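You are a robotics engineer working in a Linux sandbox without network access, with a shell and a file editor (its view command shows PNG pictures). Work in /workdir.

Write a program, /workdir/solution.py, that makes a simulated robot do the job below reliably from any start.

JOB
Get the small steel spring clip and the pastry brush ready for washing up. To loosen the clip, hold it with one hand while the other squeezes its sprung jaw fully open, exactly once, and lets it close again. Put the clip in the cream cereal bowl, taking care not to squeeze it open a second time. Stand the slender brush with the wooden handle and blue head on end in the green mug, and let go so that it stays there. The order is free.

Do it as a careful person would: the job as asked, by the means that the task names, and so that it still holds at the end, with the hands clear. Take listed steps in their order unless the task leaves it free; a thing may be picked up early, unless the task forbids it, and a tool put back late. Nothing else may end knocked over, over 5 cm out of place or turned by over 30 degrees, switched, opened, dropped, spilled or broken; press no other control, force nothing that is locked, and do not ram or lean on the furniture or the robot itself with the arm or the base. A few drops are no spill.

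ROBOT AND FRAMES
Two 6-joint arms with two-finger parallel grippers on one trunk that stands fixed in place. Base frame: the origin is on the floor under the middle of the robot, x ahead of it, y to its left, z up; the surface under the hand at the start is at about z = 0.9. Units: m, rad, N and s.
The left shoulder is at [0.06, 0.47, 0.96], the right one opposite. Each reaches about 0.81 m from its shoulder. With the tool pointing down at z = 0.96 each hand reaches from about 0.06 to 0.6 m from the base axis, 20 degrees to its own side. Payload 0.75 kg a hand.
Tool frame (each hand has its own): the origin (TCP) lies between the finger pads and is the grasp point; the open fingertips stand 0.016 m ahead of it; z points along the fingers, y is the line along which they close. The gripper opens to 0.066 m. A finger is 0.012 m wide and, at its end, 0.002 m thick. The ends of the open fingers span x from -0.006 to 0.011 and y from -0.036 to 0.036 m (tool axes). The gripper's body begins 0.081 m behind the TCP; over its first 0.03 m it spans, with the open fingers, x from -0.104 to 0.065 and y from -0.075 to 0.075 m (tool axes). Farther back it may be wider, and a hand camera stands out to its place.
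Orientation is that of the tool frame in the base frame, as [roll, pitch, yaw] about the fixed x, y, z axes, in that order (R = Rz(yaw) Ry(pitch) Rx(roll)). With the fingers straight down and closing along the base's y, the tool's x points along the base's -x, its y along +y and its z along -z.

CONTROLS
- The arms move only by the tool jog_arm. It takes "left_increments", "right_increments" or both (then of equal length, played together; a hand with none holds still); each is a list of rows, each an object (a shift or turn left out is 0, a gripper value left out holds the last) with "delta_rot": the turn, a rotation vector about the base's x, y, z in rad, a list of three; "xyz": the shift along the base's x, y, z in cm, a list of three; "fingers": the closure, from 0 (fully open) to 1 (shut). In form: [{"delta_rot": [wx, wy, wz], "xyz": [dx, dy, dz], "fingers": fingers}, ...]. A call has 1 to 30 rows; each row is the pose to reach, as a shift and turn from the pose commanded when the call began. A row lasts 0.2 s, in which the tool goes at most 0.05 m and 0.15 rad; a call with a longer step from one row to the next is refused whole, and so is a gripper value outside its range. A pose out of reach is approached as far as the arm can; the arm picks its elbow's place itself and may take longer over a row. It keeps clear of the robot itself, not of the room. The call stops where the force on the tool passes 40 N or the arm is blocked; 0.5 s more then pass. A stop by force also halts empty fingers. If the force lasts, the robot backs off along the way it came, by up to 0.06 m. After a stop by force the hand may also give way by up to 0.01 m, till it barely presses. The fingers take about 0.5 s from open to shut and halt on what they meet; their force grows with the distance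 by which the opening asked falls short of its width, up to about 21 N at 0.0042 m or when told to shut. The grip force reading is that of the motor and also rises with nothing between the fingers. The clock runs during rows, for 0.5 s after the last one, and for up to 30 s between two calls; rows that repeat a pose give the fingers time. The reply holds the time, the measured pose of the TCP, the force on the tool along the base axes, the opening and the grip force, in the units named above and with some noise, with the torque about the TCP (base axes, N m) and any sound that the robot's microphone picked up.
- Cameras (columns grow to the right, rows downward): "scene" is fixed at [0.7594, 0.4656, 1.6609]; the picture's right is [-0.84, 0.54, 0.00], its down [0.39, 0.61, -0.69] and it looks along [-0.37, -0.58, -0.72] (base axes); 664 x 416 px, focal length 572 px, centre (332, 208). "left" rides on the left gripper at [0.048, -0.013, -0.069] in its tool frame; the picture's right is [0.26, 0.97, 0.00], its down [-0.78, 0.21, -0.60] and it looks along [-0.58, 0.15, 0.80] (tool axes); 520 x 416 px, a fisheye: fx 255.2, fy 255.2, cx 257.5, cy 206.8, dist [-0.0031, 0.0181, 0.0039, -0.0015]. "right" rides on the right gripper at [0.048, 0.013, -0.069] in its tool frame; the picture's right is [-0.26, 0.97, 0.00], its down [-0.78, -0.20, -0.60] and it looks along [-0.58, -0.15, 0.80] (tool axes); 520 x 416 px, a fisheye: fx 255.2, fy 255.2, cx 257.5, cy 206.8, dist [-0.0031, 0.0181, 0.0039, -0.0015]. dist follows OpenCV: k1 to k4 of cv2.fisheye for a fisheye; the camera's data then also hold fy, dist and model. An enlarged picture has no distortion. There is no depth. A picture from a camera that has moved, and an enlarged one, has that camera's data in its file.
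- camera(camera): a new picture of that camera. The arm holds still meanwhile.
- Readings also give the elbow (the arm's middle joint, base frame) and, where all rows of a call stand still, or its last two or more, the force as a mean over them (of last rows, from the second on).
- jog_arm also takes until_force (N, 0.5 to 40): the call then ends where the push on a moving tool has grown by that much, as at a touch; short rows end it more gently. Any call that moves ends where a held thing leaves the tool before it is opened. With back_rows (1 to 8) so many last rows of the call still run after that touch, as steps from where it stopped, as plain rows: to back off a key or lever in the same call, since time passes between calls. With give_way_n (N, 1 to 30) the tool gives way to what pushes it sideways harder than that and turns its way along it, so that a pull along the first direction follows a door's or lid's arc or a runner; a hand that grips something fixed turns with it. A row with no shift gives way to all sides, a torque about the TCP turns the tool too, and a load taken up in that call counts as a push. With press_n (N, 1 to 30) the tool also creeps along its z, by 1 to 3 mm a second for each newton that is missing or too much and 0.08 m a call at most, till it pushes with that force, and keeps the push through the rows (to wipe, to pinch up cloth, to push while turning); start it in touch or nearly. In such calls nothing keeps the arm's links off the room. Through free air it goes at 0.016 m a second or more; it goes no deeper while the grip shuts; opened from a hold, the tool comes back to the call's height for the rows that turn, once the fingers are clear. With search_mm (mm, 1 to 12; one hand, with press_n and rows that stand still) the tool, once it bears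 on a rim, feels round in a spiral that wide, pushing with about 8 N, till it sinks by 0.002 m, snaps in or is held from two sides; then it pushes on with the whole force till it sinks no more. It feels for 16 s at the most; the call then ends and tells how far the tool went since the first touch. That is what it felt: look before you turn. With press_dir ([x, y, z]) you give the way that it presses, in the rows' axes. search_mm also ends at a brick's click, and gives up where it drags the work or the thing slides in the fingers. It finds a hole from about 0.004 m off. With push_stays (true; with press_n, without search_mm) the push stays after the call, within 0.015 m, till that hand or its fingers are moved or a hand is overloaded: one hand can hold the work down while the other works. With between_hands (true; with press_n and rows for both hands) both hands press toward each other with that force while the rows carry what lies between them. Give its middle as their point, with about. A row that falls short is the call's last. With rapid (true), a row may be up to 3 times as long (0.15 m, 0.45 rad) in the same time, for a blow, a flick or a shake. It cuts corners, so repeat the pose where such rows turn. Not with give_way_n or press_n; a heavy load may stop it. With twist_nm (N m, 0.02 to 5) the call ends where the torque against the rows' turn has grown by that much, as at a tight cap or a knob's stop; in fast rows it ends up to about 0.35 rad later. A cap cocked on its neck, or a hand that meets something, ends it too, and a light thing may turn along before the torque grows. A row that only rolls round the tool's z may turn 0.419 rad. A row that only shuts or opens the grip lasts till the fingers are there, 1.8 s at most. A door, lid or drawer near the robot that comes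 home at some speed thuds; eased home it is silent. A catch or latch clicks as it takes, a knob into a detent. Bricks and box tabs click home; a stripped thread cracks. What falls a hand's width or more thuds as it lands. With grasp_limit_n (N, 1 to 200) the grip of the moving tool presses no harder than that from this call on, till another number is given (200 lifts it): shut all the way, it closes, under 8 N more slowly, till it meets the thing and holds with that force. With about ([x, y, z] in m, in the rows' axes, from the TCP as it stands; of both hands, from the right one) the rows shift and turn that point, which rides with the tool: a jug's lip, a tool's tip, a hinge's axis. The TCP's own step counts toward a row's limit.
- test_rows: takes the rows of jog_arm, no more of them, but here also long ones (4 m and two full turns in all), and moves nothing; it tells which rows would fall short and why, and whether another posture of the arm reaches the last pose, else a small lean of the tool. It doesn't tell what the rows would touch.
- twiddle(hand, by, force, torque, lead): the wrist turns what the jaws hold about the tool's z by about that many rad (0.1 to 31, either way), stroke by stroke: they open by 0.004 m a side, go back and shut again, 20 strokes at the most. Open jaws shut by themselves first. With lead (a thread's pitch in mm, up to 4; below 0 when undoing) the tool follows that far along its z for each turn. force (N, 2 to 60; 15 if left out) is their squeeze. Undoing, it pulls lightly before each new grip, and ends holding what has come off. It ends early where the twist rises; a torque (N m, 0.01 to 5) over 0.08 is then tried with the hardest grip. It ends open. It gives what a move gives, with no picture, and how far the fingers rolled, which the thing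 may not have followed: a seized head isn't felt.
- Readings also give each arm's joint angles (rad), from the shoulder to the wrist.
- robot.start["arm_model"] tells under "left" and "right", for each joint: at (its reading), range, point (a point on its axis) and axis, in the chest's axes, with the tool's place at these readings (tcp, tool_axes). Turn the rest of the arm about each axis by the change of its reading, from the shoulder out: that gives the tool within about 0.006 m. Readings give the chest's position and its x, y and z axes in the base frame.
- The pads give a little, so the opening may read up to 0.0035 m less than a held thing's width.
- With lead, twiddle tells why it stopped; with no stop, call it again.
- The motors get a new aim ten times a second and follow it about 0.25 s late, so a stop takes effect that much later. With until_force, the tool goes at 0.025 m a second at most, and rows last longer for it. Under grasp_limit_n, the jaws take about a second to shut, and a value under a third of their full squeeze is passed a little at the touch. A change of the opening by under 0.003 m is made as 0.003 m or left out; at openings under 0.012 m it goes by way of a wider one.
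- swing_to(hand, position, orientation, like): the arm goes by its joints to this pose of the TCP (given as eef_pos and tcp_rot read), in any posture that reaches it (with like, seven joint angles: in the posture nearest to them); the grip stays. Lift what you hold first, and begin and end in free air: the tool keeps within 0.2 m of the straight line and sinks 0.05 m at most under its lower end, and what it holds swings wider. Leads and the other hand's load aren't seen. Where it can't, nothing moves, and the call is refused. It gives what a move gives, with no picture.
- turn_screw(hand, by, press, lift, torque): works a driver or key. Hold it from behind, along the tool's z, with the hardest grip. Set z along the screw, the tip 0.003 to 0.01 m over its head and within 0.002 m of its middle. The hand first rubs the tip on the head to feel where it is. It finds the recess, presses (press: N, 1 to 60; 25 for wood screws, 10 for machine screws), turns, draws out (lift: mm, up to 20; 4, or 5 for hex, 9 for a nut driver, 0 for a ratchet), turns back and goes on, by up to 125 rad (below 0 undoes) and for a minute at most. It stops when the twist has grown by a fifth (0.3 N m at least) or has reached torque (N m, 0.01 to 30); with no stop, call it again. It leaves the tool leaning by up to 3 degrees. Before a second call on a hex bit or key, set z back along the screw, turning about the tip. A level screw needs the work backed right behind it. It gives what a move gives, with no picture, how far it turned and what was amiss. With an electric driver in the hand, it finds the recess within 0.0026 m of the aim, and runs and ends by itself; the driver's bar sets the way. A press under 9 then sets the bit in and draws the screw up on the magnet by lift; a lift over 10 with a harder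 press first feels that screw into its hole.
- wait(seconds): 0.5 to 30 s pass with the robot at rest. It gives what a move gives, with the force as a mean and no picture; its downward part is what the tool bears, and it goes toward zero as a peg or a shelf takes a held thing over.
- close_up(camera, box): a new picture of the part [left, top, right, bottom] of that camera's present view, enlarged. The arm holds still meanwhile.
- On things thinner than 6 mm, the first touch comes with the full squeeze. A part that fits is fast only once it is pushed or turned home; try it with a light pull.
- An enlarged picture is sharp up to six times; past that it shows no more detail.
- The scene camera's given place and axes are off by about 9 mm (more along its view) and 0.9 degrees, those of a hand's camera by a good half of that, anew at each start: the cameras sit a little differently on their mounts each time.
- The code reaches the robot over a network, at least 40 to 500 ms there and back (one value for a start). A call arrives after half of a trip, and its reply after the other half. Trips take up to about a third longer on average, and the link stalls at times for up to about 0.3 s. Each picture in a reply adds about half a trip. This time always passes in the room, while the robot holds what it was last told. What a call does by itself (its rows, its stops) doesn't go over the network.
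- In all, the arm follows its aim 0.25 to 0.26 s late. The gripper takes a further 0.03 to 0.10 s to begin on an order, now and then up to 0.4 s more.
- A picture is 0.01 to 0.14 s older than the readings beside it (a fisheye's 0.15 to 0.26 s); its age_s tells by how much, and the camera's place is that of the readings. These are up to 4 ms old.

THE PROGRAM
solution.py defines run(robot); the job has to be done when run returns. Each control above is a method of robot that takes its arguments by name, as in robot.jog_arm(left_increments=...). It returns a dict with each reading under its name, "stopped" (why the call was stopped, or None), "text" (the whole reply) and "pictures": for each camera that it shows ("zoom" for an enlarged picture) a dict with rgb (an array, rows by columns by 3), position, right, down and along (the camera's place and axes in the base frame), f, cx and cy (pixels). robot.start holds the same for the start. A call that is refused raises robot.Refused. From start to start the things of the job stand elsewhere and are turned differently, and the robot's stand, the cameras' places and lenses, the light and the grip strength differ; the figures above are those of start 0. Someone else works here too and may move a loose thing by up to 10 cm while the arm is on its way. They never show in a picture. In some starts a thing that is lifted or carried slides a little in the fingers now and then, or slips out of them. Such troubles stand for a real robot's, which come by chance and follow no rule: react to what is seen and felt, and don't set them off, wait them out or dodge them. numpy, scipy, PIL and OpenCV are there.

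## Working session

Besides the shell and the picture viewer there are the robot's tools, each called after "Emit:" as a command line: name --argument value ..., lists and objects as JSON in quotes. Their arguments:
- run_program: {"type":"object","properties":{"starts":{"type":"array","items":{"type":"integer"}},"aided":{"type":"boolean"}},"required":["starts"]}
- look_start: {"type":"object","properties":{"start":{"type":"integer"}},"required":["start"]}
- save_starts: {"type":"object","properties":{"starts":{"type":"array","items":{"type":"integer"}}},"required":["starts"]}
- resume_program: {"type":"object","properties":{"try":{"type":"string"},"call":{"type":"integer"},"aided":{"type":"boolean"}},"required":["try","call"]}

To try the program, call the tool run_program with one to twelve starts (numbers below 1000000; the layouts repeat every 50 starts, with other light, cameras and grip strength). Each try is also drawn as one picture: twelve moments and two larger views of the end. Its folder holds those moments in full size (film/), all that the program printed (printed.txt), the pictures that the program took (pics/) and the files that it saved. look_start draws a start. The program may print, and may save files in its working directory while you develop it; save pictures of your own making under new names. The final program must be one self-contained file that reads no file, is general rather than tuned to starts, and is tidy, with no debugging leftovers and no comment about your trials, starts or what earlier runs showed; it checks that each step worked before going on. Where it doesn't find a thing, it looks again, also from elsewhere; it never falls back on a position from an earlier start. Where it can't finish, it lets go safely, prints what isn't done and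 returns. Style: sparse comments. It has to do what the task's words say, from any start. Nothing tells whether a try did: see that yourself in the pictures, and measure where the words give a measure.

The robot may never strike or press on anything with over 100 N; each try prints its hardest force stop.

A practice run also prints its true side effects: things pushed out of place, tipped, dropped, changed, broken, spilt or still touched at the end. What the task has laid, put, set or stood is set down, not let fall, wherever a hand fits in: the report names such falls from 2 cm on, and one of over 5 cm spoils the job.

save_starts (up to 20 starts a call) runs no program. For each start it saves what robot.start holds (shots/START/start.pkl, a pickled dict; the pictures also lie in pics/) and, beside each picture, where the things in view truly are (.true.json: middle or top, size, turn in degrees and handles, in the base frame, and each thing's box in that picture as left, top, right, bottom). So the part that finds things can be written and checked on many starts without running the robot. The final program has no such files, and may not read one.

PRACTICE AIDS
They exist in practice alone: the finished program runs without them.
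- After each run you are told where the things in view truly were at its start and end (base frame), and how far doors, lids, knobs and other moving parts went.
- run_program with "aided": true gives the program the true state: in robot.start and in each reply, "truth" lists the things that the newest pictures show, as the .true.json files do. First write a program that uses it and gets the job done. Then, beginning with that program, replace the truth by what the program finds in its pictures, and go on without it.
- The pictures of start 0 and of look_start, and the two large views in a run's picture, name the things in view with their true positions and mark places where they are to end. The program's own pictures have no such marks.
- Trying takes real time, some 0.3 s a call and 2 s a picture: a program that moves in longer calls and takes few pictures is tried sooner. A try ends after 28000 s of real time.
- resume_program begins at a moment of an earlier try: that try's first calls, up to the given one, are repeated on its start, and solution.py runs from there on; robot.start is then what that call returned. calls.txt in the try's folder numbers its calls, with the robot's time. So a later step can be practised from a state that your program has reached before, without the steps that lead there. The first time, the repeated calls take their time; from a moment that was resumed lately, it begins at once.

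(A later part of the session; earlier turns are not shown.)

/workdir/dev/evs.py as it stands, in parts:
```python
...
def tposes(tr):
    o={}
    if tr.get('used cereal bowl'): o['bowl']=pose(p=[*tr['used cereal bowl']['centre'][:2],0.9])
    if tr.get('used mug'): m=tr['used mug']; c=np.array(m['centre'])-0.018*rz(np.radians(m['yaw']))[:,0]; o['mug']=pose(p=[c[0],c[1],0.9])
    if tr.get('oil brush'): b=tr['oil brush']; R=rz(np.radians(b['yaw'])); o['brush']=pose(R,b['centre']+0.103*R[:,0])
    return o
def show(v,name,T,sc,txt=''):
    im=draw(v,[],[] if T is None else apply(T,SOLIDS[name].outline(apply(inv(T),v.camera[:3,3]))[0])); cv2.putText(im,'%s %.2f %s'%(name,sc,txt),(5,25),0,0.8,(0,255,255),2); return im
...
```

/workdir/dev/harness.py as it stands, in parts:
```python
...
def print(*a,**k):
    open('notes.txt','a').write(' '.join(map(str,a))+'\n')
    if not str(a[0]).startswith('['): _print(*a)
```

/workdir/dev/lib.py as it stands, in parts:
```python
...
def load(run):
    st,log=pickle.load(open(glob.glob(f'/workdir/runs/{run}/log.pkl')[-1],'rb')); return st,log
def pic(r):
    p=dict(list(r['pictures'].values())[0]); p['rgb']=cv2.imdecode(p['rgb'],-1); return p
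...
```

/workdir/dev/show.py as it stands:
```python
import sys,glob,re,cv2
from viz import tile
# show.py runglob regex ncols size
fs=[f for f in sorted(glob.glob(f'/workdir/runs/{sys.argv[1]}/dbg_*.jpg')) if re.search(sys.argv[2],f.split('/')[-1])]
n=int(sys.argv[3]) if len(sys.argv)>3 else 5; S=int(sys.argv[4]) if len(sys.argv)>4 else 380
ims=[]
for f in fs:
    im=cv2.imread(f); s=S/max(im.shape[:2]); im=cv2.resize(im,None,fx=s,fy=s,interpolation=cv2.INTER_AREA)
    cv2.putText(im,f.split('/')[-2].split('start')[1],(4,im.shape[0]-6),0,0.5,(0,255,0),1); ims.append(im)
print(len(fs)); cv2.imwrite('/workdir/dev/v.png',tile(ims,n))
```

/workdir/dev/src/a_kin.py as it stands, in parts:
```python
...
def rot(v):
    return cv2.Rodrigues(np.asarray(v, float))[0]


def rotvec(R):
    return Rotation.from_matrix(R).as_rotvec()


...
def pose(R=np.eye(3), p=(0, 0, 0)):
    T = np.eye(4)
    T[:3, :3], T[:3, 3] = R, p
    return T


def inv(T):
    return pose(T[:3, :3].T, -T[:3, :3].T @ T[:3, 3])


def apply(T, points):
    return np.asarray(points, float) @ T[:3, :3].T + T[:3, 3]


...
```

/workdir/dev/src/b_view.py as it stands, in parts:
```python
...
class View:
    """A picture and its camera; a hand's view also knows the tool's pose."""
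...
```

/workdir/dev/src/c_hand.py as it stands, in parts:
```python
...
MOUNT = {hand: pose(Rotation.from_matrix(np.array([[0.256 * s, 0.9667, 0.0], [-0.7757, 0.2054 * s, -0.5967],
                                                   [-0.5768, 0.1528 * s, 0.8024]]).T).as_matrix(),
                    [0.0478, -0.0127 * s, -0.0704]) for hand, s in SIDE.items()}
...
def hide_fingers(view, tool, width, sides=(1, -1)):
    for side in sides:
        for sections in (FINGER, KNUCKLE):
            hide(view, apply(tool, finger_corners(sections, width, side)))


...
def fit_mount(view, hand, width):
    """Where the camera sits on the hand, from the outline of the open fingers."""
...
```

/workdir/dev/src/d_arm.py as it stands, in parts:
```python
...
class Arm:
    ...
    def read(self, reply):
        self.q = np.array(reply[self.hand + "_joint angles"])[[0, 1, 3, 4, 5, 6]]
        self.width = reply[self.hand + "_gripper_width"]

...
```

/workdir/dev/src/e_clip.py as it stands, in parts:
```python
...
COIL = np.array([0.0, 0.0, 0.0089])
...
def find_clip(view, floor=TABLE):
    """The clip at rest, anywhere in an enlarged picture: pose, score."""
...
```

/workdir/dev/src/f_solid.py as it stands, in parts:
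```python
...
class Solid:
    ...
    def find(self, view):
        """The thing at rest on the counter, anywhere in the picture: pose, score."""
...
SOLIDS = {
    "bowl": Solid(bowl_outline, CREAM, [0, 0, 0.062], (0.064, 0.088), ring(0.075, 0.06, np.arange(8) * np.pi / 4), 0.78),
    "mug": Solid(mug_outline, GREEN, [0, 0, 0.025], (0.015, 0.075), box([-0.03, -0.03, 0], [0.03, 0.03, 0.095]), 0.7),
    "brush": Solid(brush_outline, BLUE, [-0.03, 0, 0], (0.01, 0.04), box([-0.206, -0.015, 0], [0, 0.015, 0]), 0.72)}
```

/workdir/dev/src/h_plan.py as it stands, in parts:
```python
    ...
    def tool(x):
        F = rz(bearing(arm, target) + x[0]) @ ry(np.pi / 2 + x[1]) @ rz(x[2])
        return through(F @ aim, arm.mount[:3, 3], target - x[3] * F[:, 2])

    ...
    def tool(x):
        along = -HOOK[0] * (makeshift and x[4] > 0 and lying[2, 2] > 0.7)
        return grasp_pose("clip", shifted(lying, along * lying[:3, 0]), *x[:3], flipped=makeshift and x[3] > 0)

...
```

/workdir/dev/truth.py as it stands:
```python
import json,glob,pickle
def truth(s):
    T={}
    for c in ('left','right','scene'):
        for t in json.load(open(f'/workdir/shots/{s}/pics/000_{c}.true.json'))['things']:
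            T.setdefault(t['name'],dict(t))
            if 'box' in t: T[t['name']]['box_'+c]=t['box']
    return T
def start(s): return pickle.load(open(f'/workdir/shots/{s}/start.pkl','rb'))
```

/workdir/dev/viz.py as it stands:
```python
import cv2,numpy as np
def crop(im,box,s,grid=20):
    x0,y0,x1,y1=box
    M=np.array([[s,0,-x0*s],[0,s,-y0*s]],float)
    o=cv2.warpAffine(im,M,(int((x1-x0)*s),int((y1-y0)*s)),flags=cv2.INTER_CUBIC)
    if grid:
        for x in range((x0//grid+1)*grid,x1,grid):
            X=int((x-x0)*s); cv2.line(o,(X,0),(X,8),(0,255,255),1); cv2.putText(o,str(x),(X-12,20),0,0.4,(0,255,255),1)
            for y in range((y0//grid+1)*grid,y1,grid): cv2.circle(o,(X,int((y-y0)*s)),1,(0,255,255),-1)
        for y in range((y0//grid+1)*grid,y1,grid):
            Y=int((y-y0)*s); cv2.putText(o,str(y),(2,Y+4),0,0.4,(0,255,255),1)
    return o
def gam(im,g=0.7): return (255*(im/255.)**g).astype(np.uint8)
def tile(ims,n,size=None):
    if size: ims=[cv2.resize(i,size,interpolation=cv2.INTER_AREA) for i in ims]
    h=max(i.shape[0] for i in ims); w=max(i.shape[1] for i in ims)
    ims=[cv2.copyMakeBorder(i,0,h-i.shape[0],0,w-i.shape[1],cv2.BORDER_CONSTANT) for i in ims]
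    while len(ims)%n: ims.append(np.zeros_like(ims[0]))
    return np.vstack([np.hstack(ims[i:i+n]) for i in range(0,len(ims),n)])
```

View /workdir/dev/v.png

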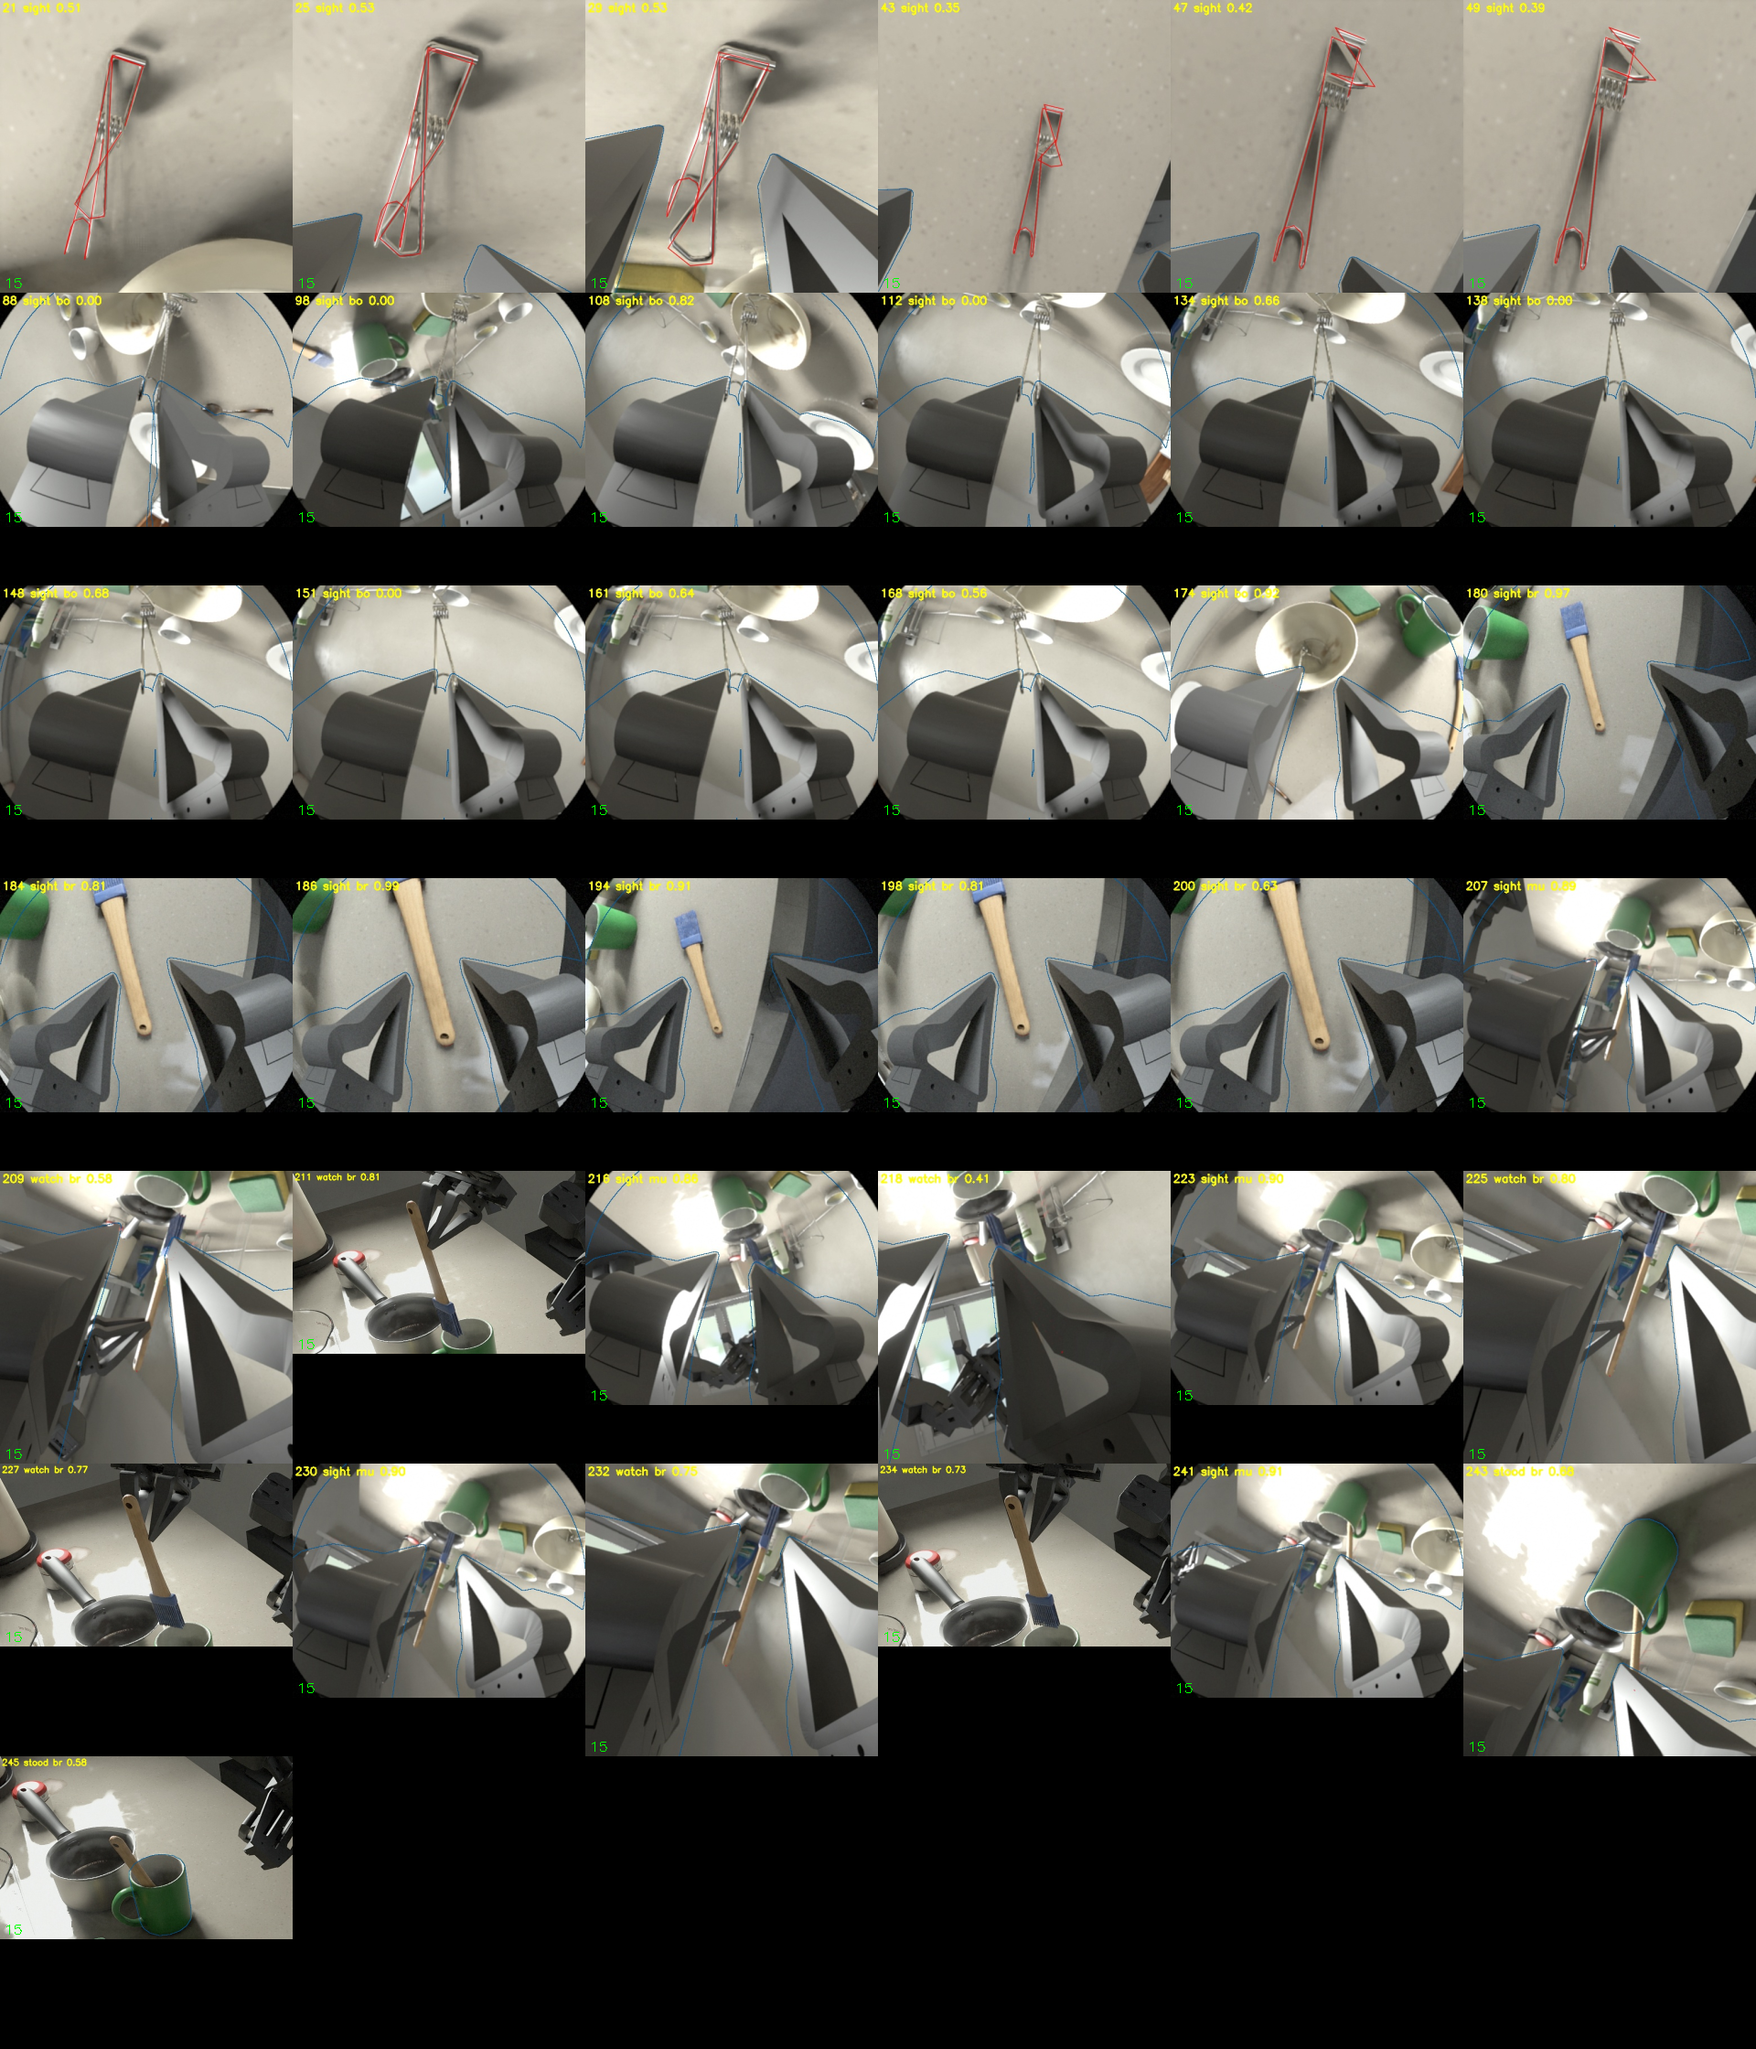

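```bash
cd /workdir/runs && cat > ../dev/n.sh <<'E'
#!/bin/bash
grep -vE "${2:- go | close | jaw |SOUND|'name'| scene }" /workdir/runs/$1/notes.txt | sed 's/array//g; s/  */ /g; s/\(\.[0-9]\{3\}\)[0-9]*/\1/g' | cut -c1-150
E
chmod +x ../dev/n.sh; ../dev/n.sh 012_start26; echo; ../dev/n.sh 012_start29 | grep -vE "survey|meet"
```

```text
[1 0s] survey None {'bowl': ([0.669, 0.075, 0.9 ]), 'mug': ([ 0.476, -0.061, 0.9 ]), 'brush': ([0.337, 0.14 , 0.897])} None
[4 11s] survey (0.45, -0.15, 0.0) {'bowl': ([0.692, 0.041, 0.9 ]), 'mug': ([ 0.495, -0.071, 0.9 ]), 'brush': ([0.375, 0.153, 0.903])} [-3.059 -1.443 0
[7 18s] survey (0.45, 0.15, 0.0) {'bowl': ([0.65 , 0.061, 0.9 ]), 'brush': ([0.333, 0.121, 0.896])} [ 2.45 -1.301 0. ]
[8 18s] survey None {'bowl': ([0.669, 0.075, 0.9 ]), 'mug': ([ 0.476, -0.061, 0.9 ]), 'brush': ([0.337, 0.141, 0.896])} None
[12 18s] take clip False left 0.264
Setback: the clip is not where it was.
[16 31s] survey None {'bowl': ([0.669, 0.075, 0.9 ]), 'mug': ([ 0.476, -0.062, 0.9 ]), 'brush': ([0.337, 0.141, 0.896])} None
[19 31s] take clip False left inf
[19 31s] take clip True left 0.245
[22 44s] update clip [-1.129 -3.344 3.601] [0.422 2.704 0.035]
[26 54s] update clip [ 4.374 -0.356 -2.831] [-0.281 2.578 0.578]
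[29 60s] update clip [ 0.941 -0.287 1.695] [0.183 2.203 0.219]
[31 66s] closed 0.012
[33 70s] grip 0.612 0.012 [3.346 0.595 6.687] [ 1.57 13.91 1.537]
[38 92s] take clip False left 0.012
Setback: the clip is not where it was.
[43 99s] survey None {'bowl': ([0.669, 0.075, 0.9 ]), 'mug': ([ 0.476, -0.062, 0.9 ]), 'brush': ([0.338, 0.14 , 0.896])} None
[44 99s] take clip False left 0.516
Setback: the clip is not where it was.
[48 108s] survey None {'bowl': ([0.669, 0.075, 0.9 ]), 'mug': ([ 0.476, -0.062, 0.9 ]), 'brush': ([0.337, 0.141, 0.896])} None
[52 108s] take clip False left 0.030
[56 127s] update clip [ -9.875 -33.986 10.001] [-118.482 -15.324 117.036]
Setback: the clip lies otherwise than expected.
[56 127s] take clip False left 0.009
[59 137s] update clip [-15.565 -98.586 -68.301] [8.642 4.898 3.364]
Setback: the clip lies otherwise than expected.
[59 137s] take clip False left inf
[59 137s] take clip True left inf
Setback: no hand can get at the clip.
[60 137s] survey None {'bowl': ([0.669, 0.075, 0.9 ]), 'mug': ([ 0.476, -0.062, 0.9 ]), 'brush': ([0.337, 0.14 , 0.896])} None
[63 137s] take clip False left 0.011
[66 151s] update clip [-1.637 -8.481 0.295] [-0.256 2.622 -0.344]
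[70 161s] update clip [ 3.179 -0.462 2.419] [-0.082 4.147 0.874]
[72 165s] update clip [1.429 0.104 0.111] [-0.68 5.148 0.275]
[74 171s] closed 0.011
[76 175s] grip 0.614 0.011 [1.869 0.208 5.836] [ 0.572 -18.953 0.243]
[78 186s] grip 0.544 0.011 [2.609 0.182 3.965] [ -2.103 -22.84 0.156]
[78 186s] room 1 0.007
[80 192s] meet 0.634 [-18.618 -4.259 -6.441] [-0.754 6.052 0.575]
[86 204s] meet 0.624 [-0.352 4.914 -1.547] [-0.499 0.082 -0.335]
[88 209s] meet 0.577 [-0.184 1.237 -0.036] [0.317 0.484 0.461]
[100 231s] full 0.016
[109 252s] grip 0.506 0.011 [2.094 0.081 5.555] [ 2.841 -22.992 1.796]
[111 263s] update bowl [-0.73 -1.916 2.369] [ 1.106 0.639 -0.059]
[112 263s] grip 0.505 0.011 [ 1.555 -0.021 5.748] [ 1.382 -16.627 0.67 ]
Setback: the clip has slid in the fingers.
[113 263s] grip 0.515 0.011 [1.704 0.067 5.123] [ -1.1 -16.683 0.006]
[115 272s] update bowl [ 2.81 -3.045 -8.815] [-0.163 -0.301 -0.051]
[116 272s] grip 0.494 0.011 [1.268 0.229 5.222] [ -1.327 -15.038 -0.333]
[120 283s] update bowl [1.515 5.931 7.1 ] [ 0.301 1.319 -0.174]
[121 283s] grip 0.569 0.011 [1.344 0.078 5.667] [ -0.696 -15.575 0.07 ]
[122 289s] drop [-0.003 0.005 0.046]
[128 306s] update bowl [-3.852 -5.012 1.817] [0.151 0.834 0.815]
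[129 306s] take brush False right 0.344
[134 326s] update brush [ 6.809 6.657 44.221] [-0.135 0.103 -5.227]
[140 338s] update brush [ 2.142 0.458 -5.023] [-1.396 0.117 -0.337]
[142 341s] update brush [ 1.961 4.776 -1.43 ] [ 0.276 0.026 -0.365]
[144 345s] STOPPED stopped in row 1 (right hand): the force on the tool passed its limit at 40 N (the readings are from after the stop); the commanded
[144 345s] closed 0.029
Setback: the fingers missed the brush.
[146 351s] take brush False right -0.054
[150 362s] update brush [-3.692 -2.831 8.154] [-1.437 -0.008 0.242]
[155 372s] update brush [ 2.619 -0.756 -2.133] [-0.595 0.044 -0.536]
[157 375s] update brush [ 0.569 -1.332 -5.626] [-1.909 0.012 0.074]
[159 379s] closed 0.015
[165 398s] update mug [ 1.269 12.463 26.616] [-0.033 -0.118 1.208]
[167 398s] watch [ 0.81 -10.584 114.739] [-0.881 -3.591 3.799] ('TRUE tip', ([ -1.018, -14.736, 116.047]), 74, [1.012, 1.215])
[173 408s] update mug [-0.298 15.229 -5.672] [-0.244 -0.2 1.356]
[175 408s] watch [ 2.01 -2.024 119.173] [ 2.031 -0.045 0.784] ('TRUE tip', ([ 0.936, -2.201, 119.902]), 80, [1.018, 1.223])
[180 417s] low ('TRUE tip', ([ -2.74 , -12.367, 10.243]), 79, [0.909, 1.114])
[184 428s] update mug [-1.567 15.828 -4.669] [-0.152 -0.121 1.712]
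[186 428s] stood 0.718 [-18.083 16.533 9.185] [-0.473 0.151 -0.868] ('TRUE tip', ([ -7.623, -16.188, 9.938]), 62, [0.907, 1.094])
Done.
[187 435s] cpu 110.666

[12 18s] take clip False left 0.024
[15 31s] update clip [-30.086 10.322 4.811] [-0.391 -7.804 3.505]
[19 41s] update clip [ 2.937 -0.144 -3.304] [-0.52 -8.197 0.001]
[21 45s] update clip [ 0.598 -0.806 0.247] [-1.195 -7.583 0.015]
[23 49s] closed 0.012
[25 54s] grip 0.576 0.012 [5.823 0.372 7.79 ] [ 0.987 -13.285 0.203]
[27 60s] grip 0.506 0.012 [5.776 0.366 7.574] [ 1.664 -12.764 0.186]
[27 60s] room -1 0.012
[45 97s] STOPPED stopped in row 4 (right hand): the held thing left the tool; the commanded pose is now the measured one
[46 99s] STOPPED stopped in row 5 (right hand): the held thing left the tool; the commanded pose is now the measured one
[47 100s] STOPPED stopped in row 4 (right hand): the held thing left the tool; the commanded pose is now the measured one
[50 105s] STOPPED stopped in row 4 (right hand): the held thing left the tool; the commanded pose is now the measured one
[54 110s] full 0.014
[64 132s] grip 0.500 0.012 [6.657 0.282 6.045] [-0.784 -8.866 0.225]
[67 148s] update bowl [-19.525 5.203 0.228] [0.081 0.095 0.006]
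[68 148s] grip 0.575 0.012 [ 6.869 -0.065 10.263] [ 2.903 -11.536 2.052]
Setback: the clip has slid in the fingers.
[69 148s] grip 0.569 0.012 [ 6.904 -0.165 10.015] [ 2.752 -11.719 2.084]
[72 166s] update bowl [-4.264 3.195 -2.116] [0.093 0.829 0.001]
[73 166s] grip 0.519 0.012 [6.025 0.619 7.615] [ 1.964 -12.333 0.97 ]
[77 174s] update bowl [ 1.027 -1.506 1.756] [0.193 1.188 0.241]
[78 174s] grip 0.561 0.012 [6.275 0.304 7.845] [ 1.377 -11.548 1.073]
[79 180s] drop [ 0.001 -0.001 0.037]
[85 194s] update bowl [-3.575 3.633 -2.402] [-0.827 0.708 0.001]
[86 194s] take brush False right 0.118
[91 212s] update brush [-27.266 -1.533 28.004] [-0.043 0.089 -1.124]
[95 219s] update brush [ 2.662 -4.293 -6.535] [ 0.367 0.31 -1.72 ]
[97 222s] update brush [ 3.413 1.802 -4.144] [ 1.275 -0.015 -0.458]
[99 225s] STOPPED stopped in row 1 (right hand): the force on the tool passed its limit at 40 N (the readings are from after the stop); the commanded 
[99 225s] closed 0.029
Setback: the fingers missed the brush.
[101 231s] take brush False right -0.086
[105 238s] update brush [-11.141 1.967 10.02 ] [-0.293 -0.091 0.549]
[109 245s] update brush [ 5.622 -4.103 -4.866] [ 0.282 -0.04 -1.319]
[111 248s] update brush [ 2.871 -3.323 -5.402] [-1.239 0.042 -0.172]
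[113 252s] closed 0.016
[119 269s] update mug [ -0.241 1.065 -21.593] [-0.165 1.547 1.469]
[121 269s] watch [ -6.959 4.241 143.178] [10.148 -1.736 -1.043] ('TRUE tip', ([ -5.465, -6.537, 142.807]), 73, [1.04, 1.242])
[126 275s] update mug [ 0.646 -1.647 -19.168] [-0.34 1.759 1.38 ]
[128 275s] watch [ 2.338 4.053 124.503] [-1.728 0.654 1.005] ('TRUE tip', ([ -0.859, -1.569, 123.193]), 78, [1.02, 1.226])
[133 282s] low ('TRUE tip', ([-11.525, -1.034, 9.035]), 77, [0.907, 1.112])
[137 292s] update mug [ -1.644 -2.893 -14.527] [-0.41 1.375 -0.899]
[139 292s] stood 0.654 [-14.455 -16.008 11.525] [-0.342 -0.388 -0.856] ('TRUE tip', ([-17.548, -18.283, 11.413]), 59, [0.906, 1.089])
Done.
[140 298s] cpu 64.231
```

```bash
cd /workdir/dev && python show.py '012_start26' '_0[0-9][0-9]_(sight|spot|held)' 7 260
```

```text
29
```

View /workdir/dev/v.png

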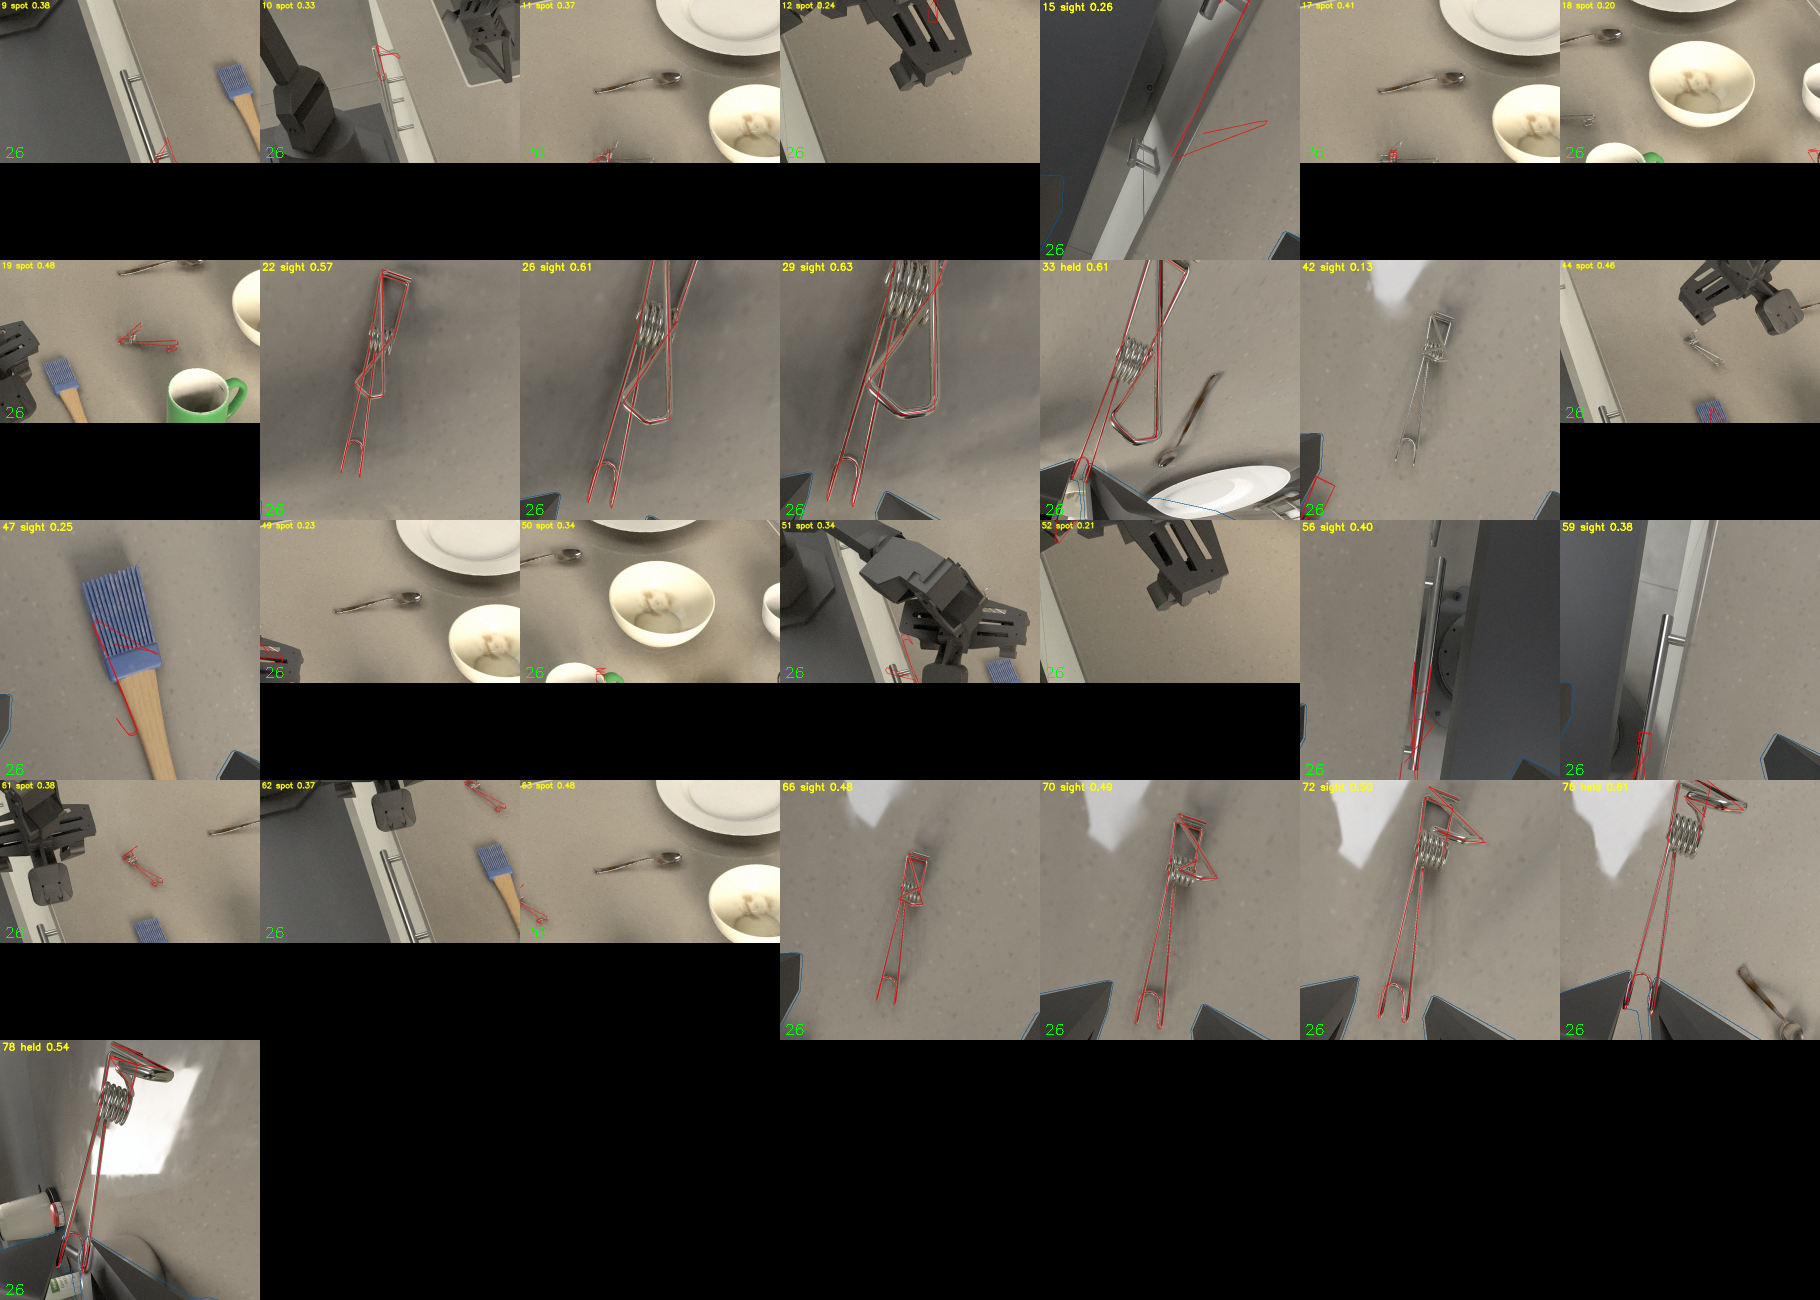

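```bash
cd /workdir/dev && export OMP_NUM_THREADS=1 && cat > cl.py <<'E'
from lib import *
import re
for d in sorted(glob.glob('/workdir/runs/'+sys.argv[1])):
    st,log=load(d.split('/')[-1]); L=open(d+'/notes.txt').read().splitlines()
    for i,l in enumerate(L):
        if ' closed ' in l:
            c=int(l[1:].split()[0]); g=[x for x in L[:i] if ' go ' in x][-1]; u=[x for x in L[:i] if ' update ' in x][-3:]; h=g.split()[3]
            print(d.split('/')[-1][9:],u[-1].split()[3],h,'upd z',[float(re.findall(r'-?[\d.]+',x.split('[')[2])[2]) for x in u],'err',g.split(h)[1],'z',[log[k][2][h+'_eef_pos'][2] for k in (c-2,c-1)],'F',[log[k][2][h+'_force'] for k in (c-2,c-1)],l.split()[-1])
E
python cl.py '01[12]*'; ./n.sh 012_start7 | grep -vE "survey|meet"; ./n.sh 012_start36 | sed -n '/drop/,$p'; ./n.sh 012_start39 | sed -n '/low/,+5p'
```

```text
13 clip left upd z [0.937, -1.874, -2.567] err  [-0.157 -0.108  0.243] z [0.915, 0.9141] F [[-4.6, 3.0, 3.4], [-16.2, 14.3, 0.0]] 0.0118
13 brush right upd z [13.861, -2.881, -3.367] err  [ 0.13  -1.211 -0.309] z [0.9182, 0.9176] F [[3.1, 3.6, 6.0], [5.0, 7.5, 9.5]] 0.0157
2 clip left upd z [0.37, 5.638, -1.659] err  [-1.144  0.931  0.167] z [0.9211, 0.92] F [[2.2, -1.6, 5.5], [4.1, -2.2, 5.9]] 0.0117
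2 brush right upd z [10.553, -2.371, 2.095] err  [-1.503  0.428  1.078] z [0.9221, 0.923] F [[0.5, 1.9, 7.0], [-2.1, -5.0, 5.7]] 0.0
2 brush right upd z [0.231, -1.972, 1.425] err  [-1.496 -1.294  0.185] z [0.9203, 0.9198] F [[0.0, 2.5, 7.7], [-0.7, 1.1, 7.4]] 0.0158
21 clip right upd z [-0.781, -5.922, 0.796] err  [-0.488  0.674  0.269] z [0.9131, 0.9134] F [[-11.1, -15.2, -1.2], [-19.6, -23.6, 0.0]] 0.012
21 brush right upd z [8.641, -0.629, -1.598] err  [1.302 0.996 0.351] z [0.9188, 0.9186] F [[-12.1, -26.8, -3.9], [-2.5, -3.5, 2.9]] 0.0153
8 clip left upd z [0.498, 4.962, 1.923] err  [ 0.437  0.12  -0.217] z [0.9228, 0.9219] F [[2.5, -1.2, 7.8], [-1.3, 1.2, 5.1]] 0.0122
8 brush right upd z [11.326, -2.888, -3.494] err  [-0.933 -0.136  1.268] z [0.9163, 0.9161] F [[1.4, 2.5, 6.2], [0.3, -1.6, 5.7]] 0.0157
15 clip left upd z [4.904, -5.023, 2.676] err  [-0.123 -0.322  2.063] z [0.917, 0.9168] F [[2.5, -0.1, 9.7], [-4.4, 1.5, 4.3]] 0.0118
15 clip left upd z [-11.859, 5.544, -0.266] err  [0.474 0.549 0.1  ] z [0.9129, 0.9125] F [[1.7, -0.1, 6.8], [1.2, 1.3, 7.2]] 0.0122
15 brush right upd z [6.865, -0.585, -0.381] err  [-1.128  0.513  2.409] z [0.9168, 0.9163] F [[-12.0, -18.4, 1.4], [-1.6, -1.9, 3.7]] 0.0163
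15 brush right upd z [11.433, 0.75, -0.843] err  [0.537 0.376 4.055] z [0.9176, 0.9172] F [[-2.6, -2.2, 2.8], [-9.3, -18.5, 0.8]] 0.0159
22 clip left upd z [1.066, -0.214, 3.657] err  [-0.466 -0.637 -0.828] z [0.9186, 0.9175] F [[4.9, -3.8, 6.4], [-0.5, 0.6, 6.0]] 0.0116
22 clip left upd z [-1.322, 2.595, -2.744] err  [ 0.467 -0.317  1.524] z [0.9164, 0.9163] F [[6.8, -3.8, 11.7], [4.5, 2.5, 9.2]] 0.0117
22 brush right upd z [-18.555, -6.495, -1.11] err  [-1.135 -1.851  7.319] z [0.9184, 0.9161] F [[-6.8, -10.1, 13.6], [0.3, 2.5, 11.4]] 0.0162
26 clip left upd z [3.601, -2.831, 1.695] err  [-0.086 -0.416  0.983] z [0.9185, 0.9184] F [[-10.8, 9.4, 0.5], [-16.6, 12.9, -0.4]] 0.0122
26 clip left upd z [0.295, 2.419, 0.111] err  [-0.355  0.345  1.374] z [0.9179, 0.9174] F [[2.9, -2.6, 8.4], [2.5, -5.3, 11.6]] 0.0118
26 brush right upd z [44.221, -5.023, -1.43] err  [-0.455 -2.002  6.87 ] z [0.9251, 0.9247] F [[-2.6, -5.4, 13.2], [1.4, 1.9, 0.5]] 0.0291
26 brush right upd z [8.154, -2.133, -5.626] err  [0.601 0.289 7.07 ] z [0.9248, 0.9242] F [[2.6, 2.3, 17.3], [-3.0, -1.5, 12.8]] 0.0158
29 clip left upd z [4.811, -3.304, 0.247] err  [-2.715  0.94   0.047] z [0.9038, 0.9033] F [[0.1, 0.6, 7.7], [-1.9, 1.1, 6.8]] 0.0123
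29 brush right upd z [28.004, -6.535, -4.144] err  [ 0.214 -1.737  6.152] z [0.9237, 0.9232] F [[3.7, 0.5, 17.8], [-3.2, -3.3, -1.1]] 0.0291
29 brush right upd z [10.02, -4.866, -5.402] err  [-0.193  0.511  7.128] z [0.9239, 0.9232] F [[4.8, 2.1, 17.1], [-0.7, -0.8, 16.0]] 0.016
36 clip left upd z [3.399, -2.336, 0.24] err  [ 0.025 -0.753 -0.636] z [0.915, 0.9146] F [[-4.3, 5.1, 2.8], [4.9, -7.6, 8.7]] 0.012
36 brush right upd z [20.704, -12.437, -6.872] err  [0.001 1.835 0.532] z [0.9203, 0.9202] F [[-11.1, -15.9, -0.8], [-1.2, -2.1, 2.5]] 0.0156
36 brush right upd z [27.566, -7.269, -6.311] err  [-0.808  0.103  0.295] z [0.9185, 0.9188] F [[-21.5, -27.9, -4.4], [-21.0, -26.6, -0.1]] 0.0156
39 clip left upd z [2.208, -2.194, 0.214] err  [ 0.012 -0.932  0.369] z [0.9124, 0.9119] F [[1.9, -2.2, 6.1], [-2.9, 2.5, 4.1]] 0.012
39 brush left upd z [2.462, -6.033, -2.37] err  [-1.55  -0.734  3.633] z [0.9245, 0.9243] F [[2.9, -4.6, 15.8], [1.5, -7.1, 11.6]] 0.0162
39 brush right upd z [-5.247, -3.735, -2.359] err  [-0.479 -0.823  3.68 ] z [0.9164, 0.9159] F [[1.5, 0.3, 11.8], [3.0, 4.4, 15.9]] 0.0162
4 clip left upd z [-13.934, 11.574, 0.145] err  [ 0.294 -0.153  0.048] z [0.9015, 0.9012] F [[-0.3, -1.5, 7.9], [-0.7, 0.0, 8.3]] 0.0118
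4 brush right upd z [13.249, -3.084, -4.789] err  [0.469 0.162 6.205] z [0.914, 0.9133] F [[4.6, 2.2, 17.0], [-1.0, 0.4, 16.2]] 0.0158
7 clip left upd z [-0.405, 0.45, 0.936] err  [-0.1   -0.075  1.584] z [0.915, 0.9149] F [[1.1, -1.8, 8.1], [4.9, -9.8, 12.0]] 0.0115
7 clip left upd z [11.692, -4.292, 2.383] err  [ 0.88   1.393 -0.777] z [0.9243, 0.9236] F [[0.7, -0.9, 5.2], [-1.2, 0.9, 4.3]] 0.0122
7 brush right upd z [5.875, -2.046, -1.223] err  [-1.256  0.845  2.432] z [0.9144, 0.9137] F [[-0.9, 5.9, 13.1], [-1.7, 0.6, 10.8]] 0.0162
[9 18s] take clip False left inf
[9 18s] take clip True left 0.296
[12 28s] update clip [-1.67 1.7 -0.405] [ 0.119 -0.154 3.303]
[17 41s] update clip [3.239 1.383 0.45 ] [1.243 1.673 0.874]
[19 45s] update clip [ 1.552 -0.114 0.936] [-1.44 1.859 0.033]
[21 50s] closed 0.011
[23 54s] grip 0.554 0.011 [59.935 -1.487 18.565] [-21.454 -0.51 176.953]
[29 79s] take clip False left 0.031
[33 89s] update clip [ 3.89 -16.139 11.692] [-3.202 -1.438 -3.035]
[37 98s] update clip [ 0.297 0.183 -4.292] [0.395 1.838 1.218]
[39 102s] update clip [ 1.553 -0.814 2.383] [-2.334 -1.324 -0.313]
[41 108s] closed 0.012
[43 112s] grip 0.593 0.012 [3.407 0.042 6.09 ] [ 1.531 -22.691 0.226]
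[45 121s] grip 0.505 0.012 [ 5.123 -0.744 0.331] [ -0.874 -18.841 -0.835]
[45 121s] room 1 0.008
[58 149s] STOPPED stopped in row 2 (right hand): the held thing left the tool; the commanded pose is now the measured one
[65 159s] full 0.016
[74 181s] grip 0.451 0.012 [ 4.542 -0.399 4.453] [ 0.354 -22.569 1.738]
[76 192s] update bowl [ 4.199 -11.814 2.499] [-0.121 0.413 0.249]
[77 192s] grip 0.512 0.012 [ 3.479 -0.268 7.172] [ 2.623 -19.339 2.209]
Setback: the left arm has no way to its next pose.
[78 192s] grip 0.507 0.012 [ 3.428 -0.23 7.005] [ 2.822 -19.365 2.143]
[81 210s] update bowl [-1.695 7.776 -1.658] [1.129 0.912 0.641]
[82 210s] grip 0.571 0.012 [ 2.858 -0.085 4.57 ] [ 2.213 -19.466 1.429]
[85 218s] update bowl [ 0.447 -1.461 -0.466] [1.051 0.834 0.866]
[86 218s] grip 0.557 0.012 [3.235 0.07 3.804] [ -2.339 -14.339 -0.502]
Setback: the clip has slid in the fingers.
[88 223s] grip 0.522 0.012 [3.293 0.275 4.531] [ -3.749 -13.591 -0.946]
[90 231s] update bowl [0.167 0.539 1.501] [ 1.247 1.257 -0.347]
[91 231s] grip 0.596 0.012 [2.817 0.221 4.02 ] [ -1.796 -11.947 -0.762]
[96 242s] update bowl [-0.521 -1.351 -0.297] [0.578 0.369 0.661]
[97 242s] grip 0.575 0.012 [ 2.926 -0.024 3.1 ] [-2.686 -9.866 -0.647]
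[98 248s] drop [-0.004 0.001 0.04 ]
[104 260s] update bowl [-0.384 3.661 -6.938] [-0.274 1.46 -0.423]
[105 260s] take brush False right -0.071
[110 281s] update brush [-30.927 -39.171 -8.292] [ 0.265 4.033 -6.433]
Setback: the brush lies otherwise than expected.
[110 281s] take brush False right -0.039
[113 290s] update brush [-0.418 -3.601 -1.632] [0.886 3.78 0.47 ]
[117 298s] update brush [21.747 78.33 -6.152] [ 0.538 3.299 16.101]
Setback: the brush lies otherwise than expected.
[118 302s] take brush False right -0.036
[122 312s] update brush [-6.165 4.864 5.875] [-0.124 4.121 -0.038]
[127 322s] update brush [ 3.66 1.933 -2.046] [-0.044 1.545 -0.987]
[129 325s] update brush [ 1.811 0.826 -1.223] [-0.23 1.916 -0.033]
[131 329s] closed 0.016
[137 348s] update mug [13.25 27.871 15.872] [-0.004 1.549 0.449]
[139 348s] watch [ 17.975 2.447 126.282] [0.134 6.602 0.125] ('TRUE tip', ([ 15.896, 0.314, 128.319]), 87, [1.027, 1.235])
[143 354s] update mug [10.448 15.79 1.345] [0.099 1.615 0.495]
[145 354s] watch [ 1.463 -0.999 114.997] [-0.186 0.075 0.191] ('TRUE tip', ([ -0.188, -1.984, 116.343]), 78, [1.015, 1.219])
[150 363s] low ('TRUE tip', ([-7.308, -1.088, 10.056]), 78, [0.907, 1.112])
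[154 374s] update mug [10.877 14.875 0.276] [0.214 1.565 0.597]
[156 374s] stood 0.385 [32.903 -8.829 15.257] [ 0.001 -0.366 -0.93 ] ('TRUE tip', ([-10.591, -2.334, 9.826]), 66, [0.907, 1.1])
[158 374s] stood 0.848 [ -5.761 -19.734 16.076] [-0.395 -0.177 -0.902] ('TRUE tip', ([-10.591, -2.334, 9.826]), 66, [0.907, 1.1])
Done.
[159 382s] cpu 88.919
[66 163s] drop [-0.001 -0.001 0.038]
[72 178s] update bowl [-4.26 -2.054 -5.029] [-0.026 0.173 -0.023]
[73 178s] take brush False right 0.645
[78 199s] update brush [ 3.825 -6.276 8.206] [-2.265 1.41 -2.604]
[82 208s] update brush [ 43.833 -17.426 -1.554] [-2.091 1.713 -0.366]
Setback: the brush lies otherwise than expected.
[83 212s] take brush False right 0.417
[87 224s] update brush [10.349 6.135 20.704] [ 0.189 -0.102 1.134]
[91 233s] update brush [ 3.058 6.16 -12.437] [ 0.648 -0.256 -0.186]
[93 236s] update brush [-1.575 -0.768 -6.872] [ 0.281 0.016 -0.101]
[95 241s] closed 0.015
[96 244s] STOPPED stopped in row 7 (right hand): the held thing left the tool; the commanded pose is now the measured one
Setback: the brush has left the right hand.
[97 244s] survey None {'bowl': ([0.65 , 0.151, 0.9 ]), 'mug': ([ 0.585, -0.036, 0.9 ])} None
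[100 253s] survey (0.45, 0.15, 0.0) {'bowl': ([0.652, 0.15 , 0.9 ]), 'mug': ([ 0.583, -0.039, 0.9 ]), 'brush': ([0.494, 0.124, 0.9 ])} [2.145 0.914 0.
[100 253s] take brush False right 0.333
[105 268s] update brush [ 2.001 4.916 27.566] [-0.16 0.088 -2.032]
[109 276s] update brush [ 1.332 5.661 -7.269] [ 0.104 0.118 -0.276]
[111 280s] update brush [-0.249 2.62 -6.311] [0.142 0.133 0.019]
[113 284s] closed 0.015
[119 303s] update mug [ 8.524 11.154 1.603] [ 0.319 0.403 -1.438]
[121 303s] watch [ 8.806 -12.738 131.182] [-12.737 2.718 3.97 ] ('TRUE tip', ([ 4.291, -12.314, 133.361]), 78, [1.031, 1.236])
[127 314s] update mug [10.391 7.628 2.915] [-0.237 0.02 -0.602]
[129 314s] watch [ 11.569 2.068 117.765] [-2.156 4.174 0.376] ('TRUE tip', ([ 4.272, 0.889, 120.295]), 82, [1.019, 1.226])
[135 326s] low ('TRUE tip', ([-19.88 , -7.195, 8.466]), 76, [0.906, 1.11])
[139 338s] update mug [12.018 7.057 5.768] [ 0.094 -0.155 0.098]
[141 338s] stood 0.956 [ 21.966 -37.615 1.141] [-0.532 -0.162 -0.831] ('TRUE tip', ([-23.08 , -7.081, 11.413]), 59, [0.907, 1.089])
Done.
[143 347s] cpu 58.696
[119 270s] low ('TRUE tip', ([-13.939, 0.474, 9.243]), 79, [0.907, 1.113])
[123 282s] update mug [11.111 18.062 11.484] [-0.423 -0.03 -0.334]
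[125 282s] stood 0.877 [ 18.872 -52.079 -1.52 ] [-0.394 -0.315 -0.863] ('TRUE tip', ([-23.254, -8.259, 10.329]), 58, [0.906, 1.088])
[127 282s] stood 0.861 [ 5.245 5.797 54.564] [-0.403 0.133 -0.905] ('TRUE tip', ([-23.254, -8.259, 10.329]), 58, [0.906, 1.088])
[128 282s] survey None {'bowl': ([0.692, 0.098, 0.9 ]), 'mug': ([ 0.603, -0.097, 0.9 ])} None
[130 290s] survey (0.45, 0.15, 0.0) {'mug': ([ 0.605, -0.104, 0.9 ])} [ 3.479 -0.092 0.005]
```

```bash
cd /workdir/dev && export OMP_NUM_THREADS=1 OPENBLAS_NUM_THREADS=1 && cat >> lib.py <<'E'
_MM={}
def logview(run,c,skew=(0,0,0)):
    st,log=load(run); n,k,r=log[c-1]; h=k['camera']; v=View(pic(r))
    if h!='scene':
        if (run,h) not in _MM: _MM[run,h]=fit_mount(View(st['pictures'][h]),h,0.0659)[0]
        w=[x[2][h+'_gripper_width'] for x in [(0,0,st)]+log[:c] if h+'_gripper_width' in x[2]][-1]
        t=v.camera@inv(MOUNT[h]); v.tool=pose(rot(np.radians(skew))@t[:3,:3],t[:3,3]); v.camera=v.tool@_MM[run,h]; hide_fingers(v,v.tool,w)
    return v,{t['name']:t for t in r.get('truth') or []}
E
cat > t5.py <<'E'
from evs import *
st,log=load('012_start15'); last=None
for i,(n,k,r) in enumerate(log):
    for t in r.get('truth') or []:
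        if t['name']=='used cereal bowl' and t['centre']!=last: last=t['centre']; print(i+1,last)
ims=[]
for c in (1,8,88,89,91,99,121,127,139):
    v,tr=logview('012_start15',c,(-2,1.5,0)); T,s=SOLIDS['bowl'].find(v); ims.append(show(v,'bowl',T,s,str(c)))
v,tr=logview('012_start26',42,(2.45,-1.3,0))
for fl in (0.88,0.89,0.895,0.9,0.905,0.91,0.92):
    T,s=find_clip(v,fl); print(fl,s,apply(T,COIL),np.degrees(rotvec(T[:3,:3])))
cv2.imwrite('v.png',tile(ims,3))
E
python t5.py
```

```text
1 [0.618, 0.09, 0.934]
24 [0.695, 0.033, 0.934]
173 [0.698, 0.039, 0.934]
0.88 0.091399 [0.34 0.12 0.88] [   2.55    1.52 -120.63]
0.89 0.13658033 [0.34 0.13 0.89] [   6.8     3.2  -124.34]
0.895 0.12168957 [0.34 0.13 0.89] [   4.37    1.46 -139.94]
0.9 0.13233955 [0.35 0.14 0.92] [ 10.93   9.69 -82.51]
0.905 0.13216445 [0.35 0.14 0.92] [ 11.2    9.68 -82.33]
0.91 0.13859841 [0.35 0.14 0.92] [ 13.3   12.62 -82.41]
0.92 0.13129559 [0.35 0.14 0.92] [ 10.74   9.71 -82.7 ]
```

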